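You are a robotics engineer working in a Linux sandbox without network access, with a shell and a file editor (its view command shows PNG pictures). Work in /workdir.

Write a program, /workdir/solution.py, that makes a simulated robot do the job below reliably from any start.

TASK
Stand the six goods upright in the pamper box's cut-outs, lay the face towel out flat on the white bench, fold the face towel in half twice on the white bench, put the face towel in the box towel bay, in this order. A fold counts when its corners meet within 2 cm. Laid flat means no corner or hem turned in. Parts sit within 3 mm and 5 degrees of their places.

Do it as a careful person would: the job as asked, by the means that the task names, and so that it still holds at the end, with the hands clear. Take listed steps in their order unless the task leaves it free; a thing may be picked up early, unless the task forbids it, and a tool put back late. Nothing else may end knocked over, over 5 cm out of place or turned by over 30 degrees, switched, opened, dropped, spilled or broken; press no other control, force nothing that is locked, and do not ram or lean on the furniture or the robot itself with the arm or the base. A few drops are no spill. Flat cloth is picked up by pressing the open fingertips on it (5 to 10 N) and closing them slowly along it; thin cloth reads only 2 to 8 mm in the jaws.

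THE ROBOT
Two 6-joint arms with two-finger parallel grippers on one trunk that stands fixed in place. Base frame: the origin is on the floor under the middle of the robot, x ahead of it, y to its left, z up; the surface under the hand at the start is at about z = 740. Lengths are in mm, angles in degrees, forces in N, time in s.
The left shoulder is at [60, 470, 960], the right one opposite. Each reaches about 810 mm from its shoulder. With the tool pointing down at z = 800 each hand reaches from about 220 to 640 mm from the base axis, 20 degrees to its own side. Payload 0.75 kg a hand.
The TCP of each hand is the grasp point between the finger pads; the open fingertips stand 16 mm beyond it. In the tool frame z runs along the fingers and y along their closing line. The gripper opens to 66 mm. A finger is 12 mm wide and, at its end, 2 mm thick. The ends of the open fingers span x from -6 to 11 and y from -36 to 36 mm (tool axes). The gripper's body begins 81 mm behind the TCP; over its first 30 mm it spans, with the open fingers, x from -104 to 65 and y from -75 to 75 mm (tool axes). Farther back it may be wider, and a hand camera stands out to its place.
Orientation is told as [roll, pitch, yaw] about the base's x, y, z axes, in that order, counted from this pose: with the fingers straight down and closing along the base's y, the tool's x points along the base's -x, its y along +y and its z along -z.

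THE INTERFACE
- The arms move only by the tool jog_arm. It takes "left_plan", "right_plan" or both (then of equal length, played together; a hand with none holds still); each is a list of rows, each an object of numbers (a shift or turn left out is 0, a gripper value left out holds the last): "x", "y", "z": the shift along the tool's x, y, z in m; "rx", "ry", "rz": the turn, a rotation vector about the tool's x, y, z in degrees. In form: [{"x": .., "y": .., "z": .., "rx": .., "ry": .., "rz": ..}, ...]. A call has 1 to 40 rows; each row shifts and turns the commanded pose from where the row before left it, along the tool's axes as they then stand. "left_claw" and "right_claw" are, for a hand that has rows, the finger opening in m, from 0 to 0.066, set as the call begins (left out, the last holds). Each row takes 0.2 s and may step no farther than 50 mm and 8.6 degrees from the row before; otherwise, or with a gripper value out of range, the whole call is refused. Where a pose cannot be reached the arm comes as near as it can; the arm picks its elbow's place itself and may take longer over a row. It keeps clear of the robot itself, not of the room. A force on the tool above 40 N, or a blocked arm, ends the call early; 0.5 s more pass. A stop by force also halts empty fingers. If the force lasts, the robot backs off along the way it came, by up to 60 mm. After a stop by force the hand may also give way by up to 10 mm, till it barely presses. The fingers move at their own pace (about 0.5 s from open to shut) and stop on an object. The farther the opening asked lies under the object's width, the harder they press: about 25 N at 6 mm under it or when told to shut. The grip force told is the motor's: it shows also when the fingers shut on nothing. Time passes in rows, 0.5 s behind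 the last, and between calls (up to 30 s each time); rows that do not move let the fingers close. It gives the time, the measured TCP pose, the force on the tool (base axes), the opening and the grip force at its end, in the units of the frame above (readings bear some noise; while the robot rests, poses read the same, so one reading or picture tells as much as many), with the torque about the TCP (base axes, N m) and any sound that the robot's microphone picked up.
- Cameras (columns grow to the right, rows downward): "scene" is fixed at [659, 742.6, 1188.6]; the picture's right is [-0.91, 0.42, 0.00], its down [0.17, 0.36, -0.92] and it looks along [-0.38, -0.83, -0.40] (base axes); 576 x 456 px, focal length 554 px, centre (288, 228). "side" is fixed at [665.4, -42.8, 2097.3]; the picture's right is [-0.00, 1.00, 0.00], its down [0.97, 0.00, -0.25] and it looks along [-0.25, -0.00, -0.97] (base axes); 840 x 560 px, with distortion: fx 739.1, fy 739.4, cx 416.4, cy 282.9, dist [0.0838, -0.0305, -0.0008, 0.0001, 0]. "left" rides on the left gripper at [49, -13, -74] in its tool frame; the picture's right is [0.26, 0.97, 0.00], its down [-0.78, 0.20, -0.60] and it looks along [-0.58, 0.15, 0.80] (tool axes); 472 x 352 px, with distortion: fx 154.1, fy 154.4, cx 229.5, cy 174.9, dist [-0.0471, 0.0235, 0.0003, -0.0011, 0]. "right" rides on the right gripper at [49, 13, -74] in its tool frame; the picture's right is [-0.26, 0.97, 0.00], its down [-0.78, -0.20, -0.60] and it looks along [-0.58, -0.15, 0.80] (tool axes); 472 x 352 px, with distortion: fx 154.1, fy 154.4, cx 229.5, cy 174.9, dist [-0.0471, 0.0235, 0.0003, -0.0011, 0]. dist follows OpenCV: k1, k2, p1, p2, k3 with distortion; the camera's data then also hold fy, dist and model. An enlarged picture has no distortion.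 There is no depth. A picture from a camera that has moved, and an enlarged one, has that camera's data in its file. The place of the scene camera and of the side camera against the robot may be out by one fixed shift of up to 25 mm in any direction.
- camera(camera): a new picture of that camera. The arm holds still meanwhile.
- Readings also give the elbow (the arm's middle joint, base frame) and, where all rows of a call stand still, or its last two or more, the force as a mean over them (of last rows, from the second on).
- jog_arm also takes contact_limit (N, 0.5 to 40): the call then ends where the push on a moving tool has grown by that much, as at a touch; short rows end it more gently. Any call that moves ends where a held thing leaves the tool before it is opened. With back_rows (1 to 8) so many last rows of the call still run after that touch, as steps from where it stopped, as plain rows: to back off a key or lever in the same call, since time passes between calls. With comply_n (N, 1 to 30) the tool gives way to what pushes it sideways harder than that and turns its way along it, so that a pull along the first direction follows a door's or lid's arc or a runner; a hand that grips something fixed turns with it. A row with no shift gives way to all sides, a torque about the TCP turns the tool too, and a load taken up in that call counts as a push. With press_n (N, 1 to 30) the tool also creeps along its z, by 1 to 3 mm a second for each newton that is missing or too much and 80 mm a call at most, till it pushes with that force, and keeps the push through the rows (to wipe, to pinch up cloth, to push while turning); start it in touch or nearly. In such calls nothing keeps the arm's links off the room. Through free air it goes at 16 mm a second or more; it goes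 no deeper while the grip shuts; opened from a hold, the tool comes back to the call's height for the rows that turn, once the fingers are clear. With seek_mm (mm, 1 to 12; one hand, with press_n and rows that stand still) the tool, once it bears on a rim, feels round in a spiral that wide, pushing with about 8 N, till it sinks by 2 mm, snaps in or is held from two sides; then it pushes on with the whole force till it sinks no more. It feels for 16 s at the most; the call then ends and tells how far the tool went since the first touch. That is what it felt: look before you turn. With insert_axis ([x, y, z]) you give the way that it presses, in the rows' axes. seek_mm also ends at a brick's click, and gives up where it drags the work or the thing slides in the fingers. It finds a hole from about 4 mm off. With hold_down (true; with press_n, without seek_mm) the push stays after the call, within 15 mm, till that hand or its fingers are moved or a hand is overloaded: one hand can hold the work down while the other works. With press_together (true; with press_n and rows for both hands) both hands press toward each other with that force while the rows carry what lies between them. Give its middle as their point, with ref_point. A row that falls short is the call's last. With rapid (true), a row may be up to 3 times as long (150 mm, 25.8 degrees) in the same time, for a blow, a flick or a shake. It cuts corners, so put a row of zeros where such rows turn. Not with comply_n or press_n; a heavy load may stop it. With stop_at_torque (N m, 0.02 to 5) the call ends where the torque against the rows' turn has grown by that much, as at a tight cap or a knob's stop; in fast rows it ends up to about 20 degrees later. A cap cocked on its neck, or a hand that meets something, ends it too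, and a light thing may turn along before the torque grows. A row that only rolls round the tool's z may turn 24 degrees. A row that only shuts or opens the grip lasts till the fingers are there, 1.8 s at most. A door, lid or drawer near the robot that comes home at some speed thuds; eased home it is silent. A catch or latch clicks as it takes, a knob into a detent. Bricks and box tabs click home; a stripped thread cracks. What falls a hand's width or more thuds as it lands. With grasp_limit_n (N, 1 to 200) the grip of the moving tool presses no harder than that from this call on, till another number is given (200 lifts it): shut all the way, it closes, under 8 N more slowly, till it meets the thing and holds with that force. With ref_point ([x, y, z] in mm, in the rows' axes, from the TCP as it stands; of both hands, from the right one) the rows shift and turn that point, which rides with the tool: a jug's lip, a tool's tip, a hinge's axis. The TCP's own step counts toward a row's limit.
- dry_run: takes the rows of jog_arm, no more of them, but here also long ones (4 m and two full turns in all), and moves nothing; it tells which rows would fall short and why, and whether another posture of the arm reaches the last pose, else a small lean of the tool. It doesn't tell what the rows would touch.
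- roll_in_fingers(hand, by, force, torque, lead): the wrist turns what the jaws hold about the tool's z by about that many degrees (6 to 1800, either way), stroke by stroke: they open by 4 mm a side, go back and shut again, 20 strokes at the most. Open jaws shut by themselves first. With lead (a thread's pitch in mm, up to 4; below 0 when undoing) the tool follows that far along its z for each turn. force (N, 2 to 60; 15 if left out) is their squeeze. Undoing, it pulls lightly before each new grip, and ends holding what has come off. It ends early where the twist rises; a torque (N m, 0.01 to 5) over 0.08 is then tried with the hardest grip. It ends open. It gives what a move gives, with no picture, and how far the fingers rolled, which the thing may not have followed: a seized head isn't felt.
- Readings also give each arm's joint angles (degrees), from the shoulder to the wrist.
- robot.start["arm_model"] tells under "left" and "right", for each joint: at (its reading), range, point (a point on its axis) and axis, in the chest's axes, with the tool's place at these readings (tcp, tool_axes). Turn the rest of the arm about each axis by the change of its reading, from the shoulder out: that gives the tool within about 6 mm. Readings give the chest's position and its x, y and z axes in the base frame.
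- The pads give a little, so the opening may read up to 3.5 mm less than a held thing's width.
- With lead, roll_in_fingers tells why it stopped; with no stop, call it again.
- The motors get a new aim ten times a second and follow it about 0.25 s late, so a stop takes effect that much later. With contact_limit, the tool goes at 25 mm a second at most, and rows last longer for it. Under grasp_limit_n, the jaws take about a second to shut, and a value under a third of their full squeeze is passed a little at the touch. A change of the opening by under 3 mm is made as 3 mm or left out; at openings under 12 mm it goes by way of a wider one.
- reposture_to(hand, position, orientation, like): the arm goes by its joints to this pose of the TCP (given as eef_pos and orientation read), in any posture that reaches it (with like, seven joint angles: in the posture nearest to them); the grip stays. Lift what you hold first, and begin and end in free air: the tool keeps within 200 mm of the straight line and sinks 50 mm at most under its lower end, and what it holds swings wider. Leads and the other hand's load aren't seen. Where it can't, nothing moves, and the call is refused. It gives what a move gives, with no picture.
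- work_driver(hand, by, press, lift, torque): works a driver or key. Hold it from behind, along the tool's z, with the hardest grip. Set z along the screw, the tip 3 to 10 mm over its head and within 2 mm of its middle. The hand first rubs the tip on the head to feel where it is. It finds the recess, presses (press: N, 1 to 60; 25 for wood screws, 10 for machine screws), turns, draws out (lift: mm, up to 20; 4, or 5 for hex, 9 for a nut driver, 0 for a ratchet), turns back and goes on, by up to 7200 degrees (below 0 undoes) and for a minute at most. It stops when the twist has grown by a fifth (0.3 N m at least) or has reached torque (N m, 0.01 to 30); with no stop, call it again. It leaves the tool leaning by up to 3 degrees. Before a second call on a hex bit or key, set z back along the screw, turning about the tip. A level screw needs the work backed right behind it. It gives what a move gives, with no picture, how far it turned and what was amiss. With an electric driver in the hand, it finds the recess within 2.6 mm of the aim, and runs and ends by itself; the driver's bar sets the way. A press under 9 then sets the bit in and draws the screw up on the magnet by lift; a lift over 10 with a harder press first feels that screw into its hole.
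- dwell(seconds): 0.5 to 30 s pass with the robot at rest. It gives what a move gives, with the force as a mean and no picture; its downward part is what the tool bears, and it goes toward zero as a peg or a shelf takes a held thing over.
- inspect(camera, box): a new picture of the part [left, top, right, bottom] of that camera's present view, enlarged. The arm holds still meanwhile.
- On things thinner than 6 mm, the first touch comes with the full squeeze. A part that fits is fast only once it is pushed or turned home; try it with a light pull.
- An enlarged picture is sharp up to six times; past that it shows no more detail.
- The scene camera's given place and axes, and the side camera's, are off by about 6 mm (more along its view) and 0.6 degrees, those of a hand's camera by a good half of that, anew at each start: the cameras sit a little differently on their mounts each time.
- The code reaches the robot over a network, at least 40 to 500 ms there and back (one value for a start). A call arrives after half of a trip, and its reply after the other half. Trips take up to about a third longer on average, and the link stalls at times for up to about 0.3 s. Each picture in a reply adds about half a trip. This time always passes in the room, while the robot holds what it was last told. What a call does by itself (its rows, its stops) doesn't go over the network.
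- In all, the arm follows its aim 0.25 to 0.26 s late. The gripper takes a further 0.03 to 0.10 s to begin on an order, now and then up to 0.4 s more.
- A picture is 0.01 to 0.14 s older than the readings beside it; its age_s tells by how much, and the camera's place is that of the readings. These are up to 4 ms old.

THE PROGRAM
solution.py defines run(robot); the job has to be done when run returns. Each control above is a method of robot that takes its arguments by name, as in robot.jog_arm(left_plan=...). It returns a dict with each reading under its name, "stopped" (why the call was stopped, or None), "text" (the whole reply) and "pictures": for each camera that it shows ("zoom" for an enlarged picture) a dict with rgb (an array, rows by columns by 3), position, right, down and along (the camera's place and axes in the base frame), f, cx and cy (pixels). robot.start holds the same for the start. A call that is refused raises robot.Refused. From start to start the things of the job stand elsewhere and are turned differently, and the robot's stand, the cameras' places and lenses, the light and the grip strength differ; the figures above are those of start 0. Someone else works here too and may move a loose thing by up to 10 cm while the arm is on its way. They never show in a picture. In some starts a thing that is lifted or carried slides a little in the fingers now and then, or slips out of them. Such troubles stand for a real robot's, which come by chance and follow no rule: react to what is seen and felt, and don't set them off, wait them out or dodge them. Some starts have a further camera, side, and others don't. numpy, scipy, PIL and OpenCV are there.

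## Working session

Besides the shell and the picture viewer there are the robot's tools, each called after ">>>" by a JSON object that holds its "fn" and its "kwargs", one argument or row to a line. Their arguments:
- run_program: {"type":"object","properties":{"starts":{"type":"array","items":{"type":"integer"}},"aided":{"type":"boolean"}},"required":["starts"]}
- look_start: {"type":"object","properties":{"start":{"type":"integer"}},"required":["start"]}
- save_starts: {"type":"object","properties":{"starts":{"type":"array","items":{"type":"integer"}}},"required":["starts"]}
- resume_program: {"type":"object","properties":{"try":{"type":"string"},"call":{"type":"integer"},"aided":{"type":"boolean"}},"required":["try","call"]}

Start 0 reads:
clock: 0.0
left_eef_pos: [326.6, 133.3, 992.4]
left_orientation: [0.5, 0.6, -0.1]
left_contact_force: [0.1, -0.6, 0.3]
left_wrist_torque: [0.01, -0.04, 0.0]
left_gripper_width: 65.9
left_grip_force: 0.0
left_joint angles: [51.5, 15.0, 0.0, 83.1, 0.2, 82.7, 51.3]
left_elbow: [144.0, 364.0, 1233.8]
right_eef_pos: [355.4, -218.6, 1051.0]
right_orientation: [-0.4, 0.6, 0.1]
right_contact_force: [0.3, 0.0, 0.0]
right_wrist_torque: [0.0, -0.04, 0.0]
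right_gripper_width: 65.9
right_grip_force: 0.1
right_joint angles: [40.3, 6.1, 0.0, 84.2, 0.1, 90.5, 40.2]
right_elbow: [129.1, -411.0, 1252.1]
chest position: [0.1, -0.0, 960.0]
chest axes: [[1.0, -0.0002, 0.0], [0.0002, 1.0, 0.0], [0.0, 0.0, 1.0]]
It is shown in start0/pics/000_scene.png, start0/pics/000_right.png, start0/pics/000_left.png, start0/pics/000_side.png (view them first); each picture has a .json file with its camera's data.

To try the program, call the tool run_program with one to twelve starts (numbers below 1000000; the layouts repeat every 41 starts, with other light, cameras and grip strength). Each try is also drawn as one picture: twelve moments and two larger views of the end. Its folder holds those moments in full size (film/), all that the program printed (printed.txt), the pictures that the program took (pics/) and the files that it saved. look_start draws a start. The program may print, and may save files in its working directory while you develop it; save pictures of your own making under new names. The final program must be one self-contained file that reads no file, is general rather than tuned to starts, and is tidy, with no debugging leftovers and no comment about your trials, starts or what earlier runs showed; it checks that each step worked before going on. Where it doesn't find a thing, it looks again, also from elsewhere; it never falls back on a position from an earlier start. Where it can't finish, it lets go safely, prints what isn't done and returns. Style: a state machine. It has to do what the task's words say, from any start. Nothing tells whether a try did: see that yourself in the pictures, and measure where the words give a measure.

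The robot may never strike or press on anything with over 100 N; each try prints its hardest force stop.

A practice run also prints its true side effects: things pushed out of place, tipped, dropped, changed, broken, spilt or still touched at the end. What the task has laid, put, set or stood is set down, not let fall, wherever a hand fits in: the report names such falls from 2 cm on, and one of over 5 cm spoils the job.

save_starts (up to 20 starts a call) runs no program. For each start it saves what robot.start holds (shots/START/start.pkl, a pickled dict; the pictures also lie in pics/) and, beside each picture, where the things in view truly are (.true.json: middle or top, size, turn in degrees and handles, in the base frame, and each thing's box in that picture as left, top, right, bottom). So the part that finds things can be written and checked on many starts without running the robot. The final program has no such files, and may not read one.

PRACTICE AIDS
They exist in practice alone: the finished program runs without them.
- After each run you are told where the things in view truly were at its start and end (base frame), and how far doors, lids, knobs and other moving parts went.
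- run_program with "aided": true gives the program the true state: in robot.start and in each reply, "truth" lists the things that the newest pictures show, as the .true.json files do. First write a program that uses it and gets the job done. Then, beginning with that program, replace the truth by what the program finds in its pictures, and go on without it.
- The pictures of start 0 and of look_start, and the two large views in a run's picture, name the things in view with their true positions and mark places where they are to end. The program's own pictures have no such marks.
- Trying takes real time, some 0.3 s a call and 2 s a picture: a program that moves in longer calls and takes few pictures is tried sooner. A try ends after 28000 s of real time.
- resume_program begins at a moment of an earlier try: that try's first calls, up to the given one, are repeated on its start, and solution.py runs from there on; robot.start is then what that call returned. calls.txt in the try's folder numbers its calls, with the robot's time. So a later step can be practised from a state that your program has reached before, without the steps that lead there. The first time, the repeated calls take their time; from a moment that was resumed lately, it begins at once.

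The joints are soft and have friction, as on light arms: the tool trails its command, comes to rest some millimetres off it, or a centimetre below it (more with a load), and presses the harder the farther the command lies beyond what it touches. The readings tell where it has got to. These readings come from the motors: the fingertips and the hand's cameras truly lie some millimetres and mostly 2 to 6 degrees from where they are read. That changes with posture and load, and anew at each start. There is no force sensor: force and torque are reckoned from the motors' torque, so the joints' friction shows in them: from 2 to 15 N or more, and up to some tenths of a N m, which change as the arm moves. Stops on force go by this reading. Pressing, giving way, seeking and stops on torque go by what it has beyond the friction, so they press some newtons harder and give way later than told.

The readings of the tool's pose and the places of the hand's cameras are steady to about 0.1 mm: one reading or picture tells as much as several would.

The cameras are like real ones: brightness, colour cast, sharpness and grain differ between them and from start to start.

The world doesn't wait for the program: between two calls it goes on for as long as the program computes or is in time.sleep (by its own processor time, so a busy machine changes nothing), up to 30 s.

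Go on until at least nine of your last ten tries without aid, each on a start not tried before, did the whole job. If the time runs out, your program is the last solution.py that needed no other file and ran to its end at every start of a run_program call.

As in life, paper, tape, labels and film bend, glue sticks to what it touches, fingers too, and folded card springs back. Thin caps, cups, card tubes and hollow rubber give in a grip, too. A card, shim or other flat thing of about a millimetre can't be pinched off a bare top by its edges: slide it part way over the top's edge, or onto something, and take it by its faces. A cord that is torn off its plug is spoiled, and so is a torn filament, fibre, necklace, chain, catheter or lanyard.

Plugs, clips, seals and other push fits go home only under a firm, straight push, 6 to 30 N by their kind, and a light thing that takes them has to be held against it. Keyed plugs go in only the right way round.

```bash
cd /workdir; ls -laR . | head -50; for f in start0/pics/*.json; do echo $f; cat $f; echo; done; nproc; free -g; python3 -V; pip list 2>/dev/null
```

```text
.:
total 16
drwxr-xr-x  4 agent agent 4096 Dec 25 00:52 .
drwxr-xr-x 22 root  root  4096 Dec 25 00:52 ..
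drwxr-xr-x  2 agent agent 4096 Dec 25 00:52 pics
drwxr-xr-x  3 agent agent 4096 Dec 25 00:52 start0

./pics:
total 8
drwxr-xr-x 2 agent agent 4096 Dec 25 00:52 .
drwxr-xr-x 4 agent agent 4096 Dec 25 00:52 ..

./start0:
total 12
drwxr-xr-x 3 agent agent 4096 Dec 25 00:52 .
drwxr-xr-x 4 agent agent 4096 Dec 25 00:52 ..
drwxr-xr-x 2 agent agent 4096 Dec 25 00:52 pics

./start0/pics:
total 1320
drwxr-xr-x 2 agent agent   4096 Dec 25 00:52 .
drwxr-xr-x 3 agent agent   4096 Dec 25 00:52 ..
-rw-r--r-- 1 agent agent    275 Jan  1  1970 000_left.json
-rw-r--r-- 1 agent agent 218212 Jan  1  1970 000_left.png
-rw-r--r-- 1 agent agent    276 Jan  1  1970 000_right.json
-rw-r--r-- 1 agent agent 199447 Jan  1  1970 000_right.png
-rw-r--r-- 1 agent agent    196 Jan  1  1970 000_scene.json
-rw-r--r-- 1 agent agent 413451 Jan  1  1970 000_scene.png
-rw-r--r-- 1 agent agent    271 Jan  1  1970 000_side.json
-rw-r--r-- 1 agent agent 488052 Jan  1  1970 000_side.png
start0/pics/000_left.json
{"position": [278.5, 119.1, 1066.6], "right": [-0.2527, 0.9675, 0.0122], "down": [0.7832, 0.1971, 0.5897], "along": [0.5681, 0.1586, -0.8075], "f": 154.1, "cx": 229.5, "cy": 174.9, "fy": 154.4, "dist": [-0.0471, 0.0235, 0.0003, -0.0011, 0], "model": "radial", "age_s": 0.033}
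start0/pics/000_right.json
{"position": [307.4, -206.1, 1125.4], "right": [0.255, 0.9668, -0.0094], "down": [0.783, -0.2009, 0.5886], "along": [0.5673, -0.1575, -0.8083], "f": 154.1, "cx": 229.5, "cy": 174.9, "fy": 154.4, "dist": [-0.0471, 0.0235, 0.0003, -0.0011, 0], "model": "radial", "age_s": 0.017}
start0/pics/000_scene.json
{"position": [659.0, 742.6, 1188.6], "right": [-0.9082, 0.4185, 0.0], "down": [0.1681, 0.3647, -0.9158], "along": [-0.3832, -0.8318, -0.4016], "f": 553.7, "cx": 288.0, "cy": 228.0, "age_s": 0.038}
start0/pics/000_side.json
{"position": [665.4, -42.8, 2097.3], "right": [-0.0031, 1.0, 0.0], "down": [0.9673, 0.003, -0.2538], "along": [-0.2538, -0.0008, -0.9673], "f": 739.1, "cx": 416.4, "cy": 282.9, "fy": 739.4, "dist": [0.0838, -0.0305, -0.0008, 0.0001, 0], "model": "radial", "age_s": 0.017}
2
               total        used        free      shared  buff/cache   available
Mem:               3           0           3           0           0           3
Swap:              0           0           0
Python 3.13.15
```

View /workdir/start0/pics/000_scene.png

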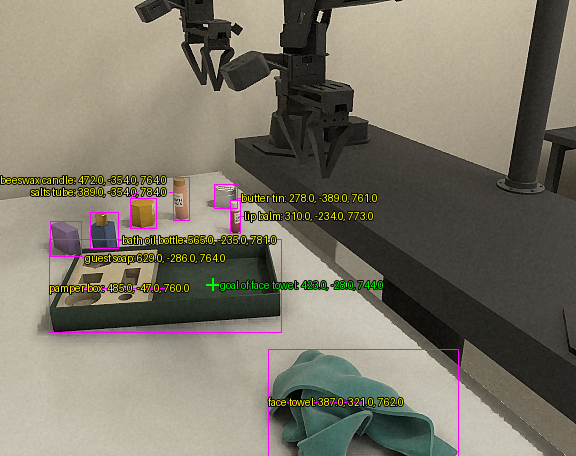

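View /workdir/start0/pics/000_side.png

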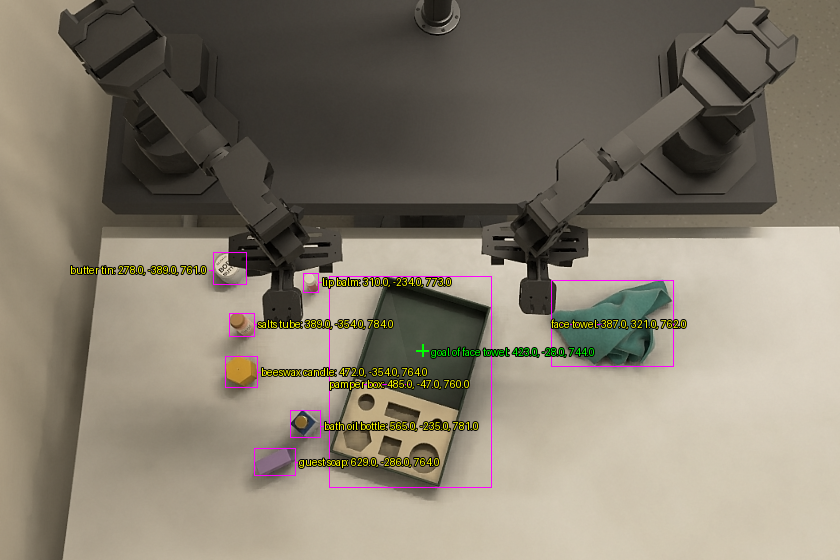

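View /workdir/start0/pics/000_left.png

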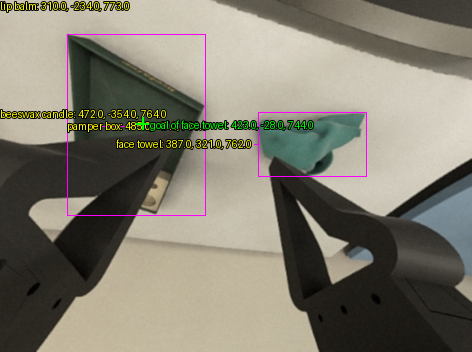

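View /workdir/start0/pics/000_right.png

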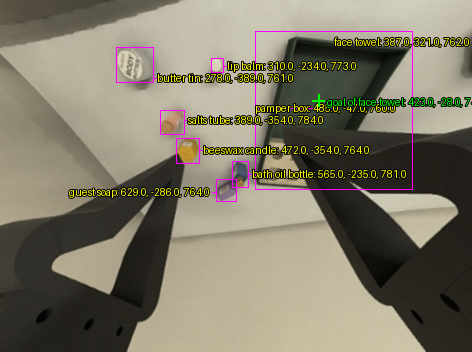

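>>> {"fn": "save_starts", "kwargs": {
  "starts": [0,1,2,3,4,5,6,7,8,9,10,11,12,13,14,15,16,17,18,19]
}}

```text
shots/0: start.pkl, pics/000_scene.true.json, pics/000_right.true.json, pics/000_left.true.json, pics/000_side.true.json
shots/1: start.pkl, pics/000_scene.true.json, pics/000_right.true.json, pics/000_left.true.json, pics/000_side.true.json
shots/2: start.pkl, pics/000_scene.true.json, pics/000_right.true.json, pics/000_left.true.json, pics/000_side.true.json
shots/3: start.pkl, pics/000_scene.true.json, pics/000_right.true.json, pics/000_left.true.json, pics/000_side.true.json
shots/4: start.pkl, pics/000_scene.true.json, pics/000_right.true.json, pics/000_left.true.json, pics/000_side.true.json
shots/5: start.pkl, pics/000_scene.true.json, pics/000_right.true.json, pics/000_left.true.json, pics/000_side.true.json
shots/6: start.pkl, pics/000_scene.true.json, pics/000_right.true.json, pics/000_left.true.json, pics/000_side.true.json
shots/7: start.pkl, pics/000_scene.true.json, pics/000_right.true.json, pics/000_left.true.json, pics/000_side.true.json
shots/8: start.pkl, pics/000_scene.true.json, pics/000_right.true.json, pics/000_left.true.json, pics/000_side.true.json
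shots/9: start.pkl, pics/000_scene.true.json, pics/000_right.true.json, pics/000_left.true.json, pics/000_side.true.json
shots/10: start.pkl, pics/000_scene.true.json, pics/000_right.true.json, pics/000_left.true.json, pics/000_side.true.json
shots/11: start.pkl, pics/000_scene.true.json, pics/000_right.true.json, pics/000_left.true.json, pics/000_side.true.json
shots/12: start.pkl, pics/000_scene.true.json, pics/000_right.true.json, pics/000_left.true.json, pics/000_side.true.json
shots/13: start.pkl, pics/000_scene.true.json, pics/000_right.true.json, pics/000_left.true.json, pics/000_side.true.json
shots/14: start.pkl, pics/000_scene.true.json, pics/000_right.true.json, pics/000_left.true.json, pics/000_side.true.json
shots/15: start.pkl, pics/000_scene.true.json, pics/000_right.true.json, pics/000_left.true.json, pics/000_side.true.json
shots/16: start.pkl, pics/000_scene.true.json, pics/000_right.true.json, pics/000_left.true.json, pics/000_side.true.json
shots/17: start.pkl, pics/000_scene.true.json, pics/000_right.true.json, pics/000_left.true.json, pics/000_side.true.json
shots/18: start.pkl, pics/000_scene.true.json, pics/000_right.true.json, pics/000_left.true.json, pics/000_side.true.json
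shots/19: start.pkl, pics/000_scene.true.json, pics/000_right.true.json, pics/000_left.true.json, pics/000_side.true.json
```

```bash
cd /workdir; python3 -c "
import numpy, scipy, PIL, cv2
print(numpy.__version__, scipy.__version__, PIL.__version__, cv2.__version__)
try:
    import matplotlib; print('mpl')
except Exception as e: print(e)
try:
    import torch; print('torch')
except Exception as e: print(e)
try:
    import sklearn; print('sk')
except Exception as e: print(e)
"; which gcc g++ cc clang; df -h .
```

```text
2.3.5 1.16.1 12.3.0 4.12.0
No module named 'matplotlib'
No module named 'torch'
No module named 'sklearn'
Filesystem      Size  Used Avail Use% Mounted on
/dev/vda        252G  1.4G   80G   2% /which: no gcc in (/usr/local/sbin:/usr/local/bin:/usr/sbin:/usr/bin:/sbin:/bin)
which: no g++ in (/usr/local/sbin:/usr/local/bin:/usr/sbin:/usr/bin:/sbin:/bin)
which: no cc in (/usr/local/sbin:/usr/local/bin:/usr/sbin:/usr/bin:/sbin:/bin)
which: no clang in (/usr/local/sbin:/usr/local/bin:/usr/sbin:/usr/bin:/sbin:/bin)
```

>>> {"fn": "save_starts", "kwargs": {
  "starts": [20,21,22,23,24,25,26,27,28,29,30,31,32,33,34,35,36,37,38,39]
}}

```text
shots/20: start.pkl, pics/000_scene.true.json, pics/000_right.true.json, pics/000_left.true.json, pics/000_side.true.json
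shots/21: start.pkl, pics/000_scene.true.json, pics/000_right.true.json, pics/000_left.true.json, pics/000_side.true.json
shots/22: start.pkl, pics/000_scene.true.json, pics/000_right.true.json, pics/000_left.true.json, pics/000_side.true.json
shots/23: start.pkl, pics/000_scene.true.json, pics/000_right.true.json, pics/000_left.true.json, pics/000_side.true.json
shots/24: start.pkl, pics/000_scene.true.json, pics/000_right.true.json, pics/000_left.true.json, pics/000_side.true.json
shots/25: start.pkl, pics/000_scene.true.json, pics/000_right.true.json, pics/000_left.true.json, pics/000_side.true.json
shots/26: start.pkl, pics/000_scene.true.json, pics/000_right.true.json, pics/000_left.true.json, pics/000_side.true.json
shots/27: start.pkl, pics/000_scene.true.json, pics/000_right.true.json, pics/000_left.true.json, pics/000_side.true.json
shots/28: start.pkl, pics/000_scene.true.json, pics/000_right.true.json, pics/000_left.true.json, pics/000_side.true.json
shots/29: start.pkl, pics/000_scene.true.json, pics/000_right.true.json, pics/000_left.true.json, pics/000_side.true.json
shots/30: start.pkl, pics/000_scene.true.json, pics/000_right.true.json, pics/000_left.true.json, pics/000_side.true.json
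shots/31: start.pkl, pics/000_scene.true.json, pics/000_right.true.json, pics/000_left.true.json, pics/000_side.true.json
shots/32: start.pkl, pics/000_scene.true.json, pics/000_right.true.json, pics/000_left.true.json, pics/000_side.true.json
shots/33: start.pkl, pics/000_scene.true.json, pics/000_right.true.json, pics/000_left.true.json, pics/000_side.true.json
shots/34: start.pkl, pics/000_scene.true.json, pics/000_right.true.json, pics/000_left.true.json, pics/000_side.true.json
shots/35: start.pkl, pics/000_scene.true.json, pics/000_right.true.json, pics/000_left.true.json, pics/000_side.true.json
shots/36: start.pkl, pics/000_scene.true.json, pics/000_right.true.json, pics/000_left.true.json, pics/000_side.true.json
shots/37: start.pkl, pics/000_scene.true.json, pics/000_right.true.json, pics/000_left.true.json, pics/000_side.true.json
shots/38: start.pkl, pics/000_scene.true.json, pics/000_right.true.json, pics/000_left.true.json, pics/000_side.true.json
shots/39: start.pkl, pics/000_scene.true.json, pics/000_right.true.json, pics/000_left.true.json, pics/000_side.true.json
```

```bash
cd /workdir; ls shots/0 shots/0/pics; cat shots/0/pics/000_side.true.json; echo; python3 -c "
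import pickle
s=pickle.load(open('shots/0/start.pkl','rb'))
for k,v in s.items():
    if k=='pictures':
        for c,p in v.items(): print(c,{a:(b if a!='rgb' else b.shape) for a,b in p.items()})
    else: print(k,':',v)
"
```

```text
shots/0:
pics
start.pkl

shots/0/pics:
000_left.json
000_left.png
000_left.true.json
000_right.json
000_right.png
000_right.true.json
000_scene.json
000_scene.png
000_scene.true.json
000_side.json
000_side.png
000_side.true.json
{"time_s": 0.0, "things": [{"name": "pamper box", "centre": [485.0, -47.0, 760.0], "size": [200.0, 330.0, 40.0], "yaw": -107.0, "tilt": 0, "foot_top_z": [740.0, 780.0], "box": [329, 276, 491, 487]}, {"name": "lip balm", "centre": [310.0, -234.0, 773.0], "size": [19.0, 19.0, 66.0], "yaw": -150.0, "tilt": 0, "foot_top_z": [740.0, 806.0], "box": [303, 273, 318, 292]}, {"name": "guest soap", "centre": [629.0, -286.0, 764.0], "size": [58.0, 24.0, 48.0], "yaw": -65.0, "tilt": 0, "foot_top_z": [740.0, 788.0], "box": [254, 448, 295, 475]}, {"name": "salts tube", "centre": [389.0, -354.0, 784.0], "size": [28.0, 28.0, 88.0], "yaw": 130.0, "tilt": 0, "foot_top_z": [740.0, 828.0], "box": [229, 313, 254, 336]}, {"name": "butter tin", "centre": [278.0, -389.0, 761.0], "size": [50.0, 50.0, 42.0], "yaw": 138.0, "tilt": 0, "foot_top_z": [740.0, 782.0], "box": [213, 252, 246, 284]}, {"name": "bath oil bottle", "centre": [565.0, -235.0, 781.0], "size": [32.0, 32.0, 82.0], "yaw": -40.0, "tilt": 0, "foot_top_z": [740.0, 822.0], "box": [290, 410, 320, 437]}, {"name": "beeswax candle", "centre": [472.0, -354.0, 764.0], "size": [51.0, 44.0, 48.0], "yaw": -112.0, "tilt": 0, "foot_top_z": [740.0, 788.0], "box": [225, 356, 257, 387]}, {"name": "face towel", "centre": [387.0, 321.0, 762.0], "corners": [[455.0, 287.0, 743.0], [423.0, 390.0, 764.0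], [296.0, 423.0, 743.0], [359.0, 216.0, 746.0]], "top_z": 799.0, "own_corners": [[456.0, 363.0, 767.0], [410.0, 280.0, 742.0], [455.0, 287.0, 743.0], [296.0, 423.0, 743.0]], "lies_open": 0.23, "box": [551, 280, 673, 366]}, {"name": "white bench", "top": [540.0, 60.0, 740.0], "size": [1380.0, 680.0], "yaw": -90.0}, {"name": "box towel bay", "top": [423.0, -28.0, 744.0], "size": [192.0, 192.0], "yaw": -107.0}]}
stopped : None
text : clock: 0.0
left_eef_pos: [326.6, 133.3, 992.4]
left_orientation: [0.5, 0.6, -0.1]
left_contact_force: [0.1, -0.6, 0.3]
left_wrist_torque: [0.01, -0.04, 0.0]
left_gripper_width: 65.9
left_grip_force: 0.0
left_joint angles: [51.5, 15.0, 0.0, 83.1, 0.2, 82.7, 51.3]
left_elbow: [144.0, 364.0, 1233.8]
right_eef_pos: [355.4, -218.6, 1051.0]
right_orientation: [-0.4, 0.6, 0.1]
right_contact_force: [0.3, 0.0, 0.0]
right_wrist_torque: [0.0, -0.04, 0.0]
right_gripper_width: 65.9
right_grip_force: 0.1
right_joint angles: [40.3, 6.1, 0.0, 84.2, 0.1, 90.5, 40.2]
right_elbow: [129.1, -411.0, 1252.1]
chest position: [0.1, -0.0, 960.0]
chest axes: [[1.0, -0.0002, 0.0], [0.0002, 1.0, 0.0], [0.0, 0.0, 1.0]]
clock : 0.0
left_eef_pos : [326.6, 133.3, 992.4]
left_orientation : [0.5, 0.6, -0.1]
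left_contact_force : [0.1, -0.6, 0.3]
left_wrist_torque : [0.01, -0.04, 0.0]
left_gripper_width : 65.9
left_grip_force : 0.0
left_joint angles : [51.5, 15.0, 0.0, 83.1, 0.2, 82.7, 51.3]
left_elbow : [144.0, 364.0, 1233.8]
right_eef_pos : [355.4, -218.6, 1051.0]
right_orientation : [-0.4, 0.6, 0.1]
right_contact_force : [0.3, 0.0, 0.0]
right_wrist_torque : [0.0, -0.04, 0.0]
right_gripper_width : 65.9
right_grip_force : 0.1
right_joint angles : [40.3, 6.1, 0.0, 84.2, 0.1, 90.5, 40.2]
right_elbow : [129.1, -411.0, 1252.1]
chest position : [0.1, -0.0, 960.0]
chest axes : [[1.0, -0.0002, 0.0], [0.0002, 1.0, 0.0], [0.0, 0.0, 1.0]]
scene {'position': array([ 659. ,  742.6, 1188.6]), 'right': array([-0.9082,  0.4185,  0.    ]), 'down': array([ 0.1681,  0.3647, -0.9158]), 'along': array([-0.3832, -0.8318, -0.4016]), 'f': 553.7, 'cx': 288.0, 'cy': 228.0, 'age_s': 0.038, 'rgb': (456, 576, 3)}
right {'position': array([ 307.4, -206.1, 1125.4]), 'right': array([ 0.255 ,  0.9668, -0.0094]), 'down': array([ 0.783 , -0.2009,  0.5886]), 'along': array([ 0.5673, -0.1575, -0.8083]), 'f': 154.1, 'cx': 229.5, 'cy': 174.9, 'fy': 154.4, 'dist': array([-0.0471,  0.0235,  0.0003, -0.0011,  0.    ]), 'model': 'radial', 'age_s': 0.017, 'rgb': (352, 472, 3)}
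left {'position': array([ 278.5,  119.1, 1066.6]), 'right': array([-0.2527,  0.9675,  0.0122]), 'down': array([0.7832, 0.1971, 0.5897]), 'along': array([ 0.5681,  0.1586, -0.8075]), 'f': 154.1, 'cx': 229.5, 'cy': 174.9, 'fy': 154.4, 'dist': array([-0.0471,  0.0235,  0.0003, -0.0011,  0.    ]), 'model': 'radial', 'age_s': 0.033, 'rgb': (352, 472, 3)}
side {'position': array([ 665.4,  -42.8, 2097.3]), 'right': array([-0.0031,  1.    ,  0.    ]), 'down': array([ 0.9673,  0.003 , -0.2538]), 'along': array([-2.538e-01, -8.000e-04, -9.673e-01]), 'f': 739.1, 'cx': 416.4, 'cy': 282.9, 'fy': 739.4, 'dist': array([ 0.0838, -0.0305, -0.0008,  0.0001,  0.    ]), 'model': 'radial', 'age_s': 0.017, 'rgb': (560, 840, 3)}
arm_model : {'left': {'at': [51.54, 14.98, 0.0, 83.08, 0.19, 82.72, 51.33], 'range': [[-175.0, 175.0], [-104.0, 70.0], [0.0, 0.0], [2.0, 178.0], [-175.0, 175.0], [-105.0, 126.0], [-175.0, 175.0]], 'point': [[60.0, 470.0, -48.0], [60.0, 470.0, 0.0], [60.0, 470.0, 0.0], [144.0, 364.2, 274.4], [267.2, 209.2, 246.4], [328.8, 131.6, 232.4], [327.6, 132.5, 127.6]], 'axis': [[0.0, 0.0, -1.0], [0.7831, 0.622, 0.0], [0.0, 0.0, 0.0], [0.7831, 0.622, 0.0], [-0.6158, 0.7753, 0.1402], [0.7828, 0.6223, -0.0033], [0.0111, -0.0086, 0.9999]], 'slides': [False, False, False, False, False, False, False], 'tcp': [326.6, 133.4, 32.6], 'tool_axes': [[-0.9999, 0.0023, 0.0103], [0.0024, 1.0, 0.0086], [-0.0103, 0.0086, -0.9999]]}, 'right': {'at': [40.35, 6.06, 0.0, 84.2, 0.1, 90.53, 40.18], 'range': [[-175.0, 175.0], [-104.0, 70.0], [0.0, 0.0], [2.0, 178.0], [-175.0, 175.0], [-105.0, 126.0], [-175.0, 175.0]], 'point': [[60.0, -470.0, -48.1], [60.0, -470.0, 0.0], [60.0, -470.0, 0.0], [129.3, -411.2, 292.0], [281.7, -281.7, 291.1], [357.9, -216.9, 290.7], [356.7, -217.7, 186.0]], 'axis': [[0.0,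 0.0, 1.0], [-0.6474, 0.7621, 0.0], [0.0, 0.0, 0.0], [-0.6474, 0.7621, 0.0], [0.7621, 0.6474, -0.0045], [-0.6474, 0.7621, 0.0017], [-0.0116, -0.0076, -0.9999]], 'slides': [False, False, False, False, False, False, False], 'tcp': [355.7, -218.4, 91.0], 'tool_axes': [[-0.9999, -0.0021, 0.0108], [-0.0022, 1.0, -0.0076], [-0.0108, -0.0076, -0.9999]]}}
```

>>> {"fn": "save_starts", "kwargs": {
  "starts": [40,41,42,43,44,45,46,47,48,49,50,51,52,53,54,55,56,57,58,59]
}}

```text
shots/40: start.pkl, pics/000_scene.true.json, pics/000_right.true.json, pics/000_left.true.json, pics/000_side.true.json
shots/41: start.pkl, pics/000_scene.true.json, pics/000_right.true.json, pics/000_left.true.json, pics/000_side.true.json
shots/42: start.pkl, pics/000_scene.true.json, pics/000_right.true.json, pics/000_left.true.json, pics/000_side.true.json
shots/43: start.pkl, pics/000_scene.true.json, pics/000_right.true.json, pics/000_left.true.json, pics/000_side.true.json
shots/44: start.pkl, pics/000_scene.true.json, pics/000_right.true.json, pics/000_left.true.json, pics/000_side.true.json
shots/45: start.pkl, pics/000_scene.true.json, pics/000_right.true.json, pics/000_left.true.json, pics/000_side.true.json
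shots/46: start.pkl, pics/000_scene.true.json, pics/000_right.true.json, pics/000_left.true.json, pics/000_side.true.json
shots/47: start.pkl, pics/000_scene.true.json, pics/000_right.true.json, pics/000_left.true.json, pics/000_side.true.json
shots/48: start.pkl, pics/000_scene.true.json, pics/000_right.true.json, pics/000_left.true.json, pics/000_side.true.json
shots/49: start.pkl, pics/000_scene.true.json, pics/000_right.true.json, pics/000_left.true.json, pics/000_side.true.json
shots/50: start.pkl, pics/000_scene.true.json, pics/000_right.true.json, pics/000_left.true.json, pics/000_side.true.json
shots/51: start.pkl, pics/000_scene.true.json, pics/000_right.true.json, pics/000_left.true.json, pics/000_side.true.json
shots/52: start.pkl, pics/000_scene.true.json, pics/000_right.true.json, pics/000_left.true.json, pics/000_side.true.json
shots/53: start.pkl, pics/000_scene.true.json, pics/000_right.true.json, pics/000_left.true.json, pics/000_side.true.json
shots/54: start.pkl, pics/000_scene.true.json, pics/000_right.true.json, pics/000_left.true.json, pics/000_side.true.json
shots/55: start.pkl, pics/000_scene.true.json, pics/000_right.true.json, pics/000_left.true.json, pics/000_side.true.json
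shots/56: start.pkl, pics/000_scene.true.json, pics/000_right.true.json, pics/000_left.true.json, pics/000_side.true.json
shots/57: start.pkl, pics/000_scene.true.json, pics/000_right.true.json, pics/000_left.true.json, pics/000_side.true.json
shots/58: start.pkl, pics/000_scene.true.json, pics/000_right.true.json, pics/000_left.true.json, pics/000_side.true.json
shots/59: start.pkl, pics/000_scene.true.json, pics/000_right.true.json, pics/000_left.true.json, pics/000_side.true.json
```

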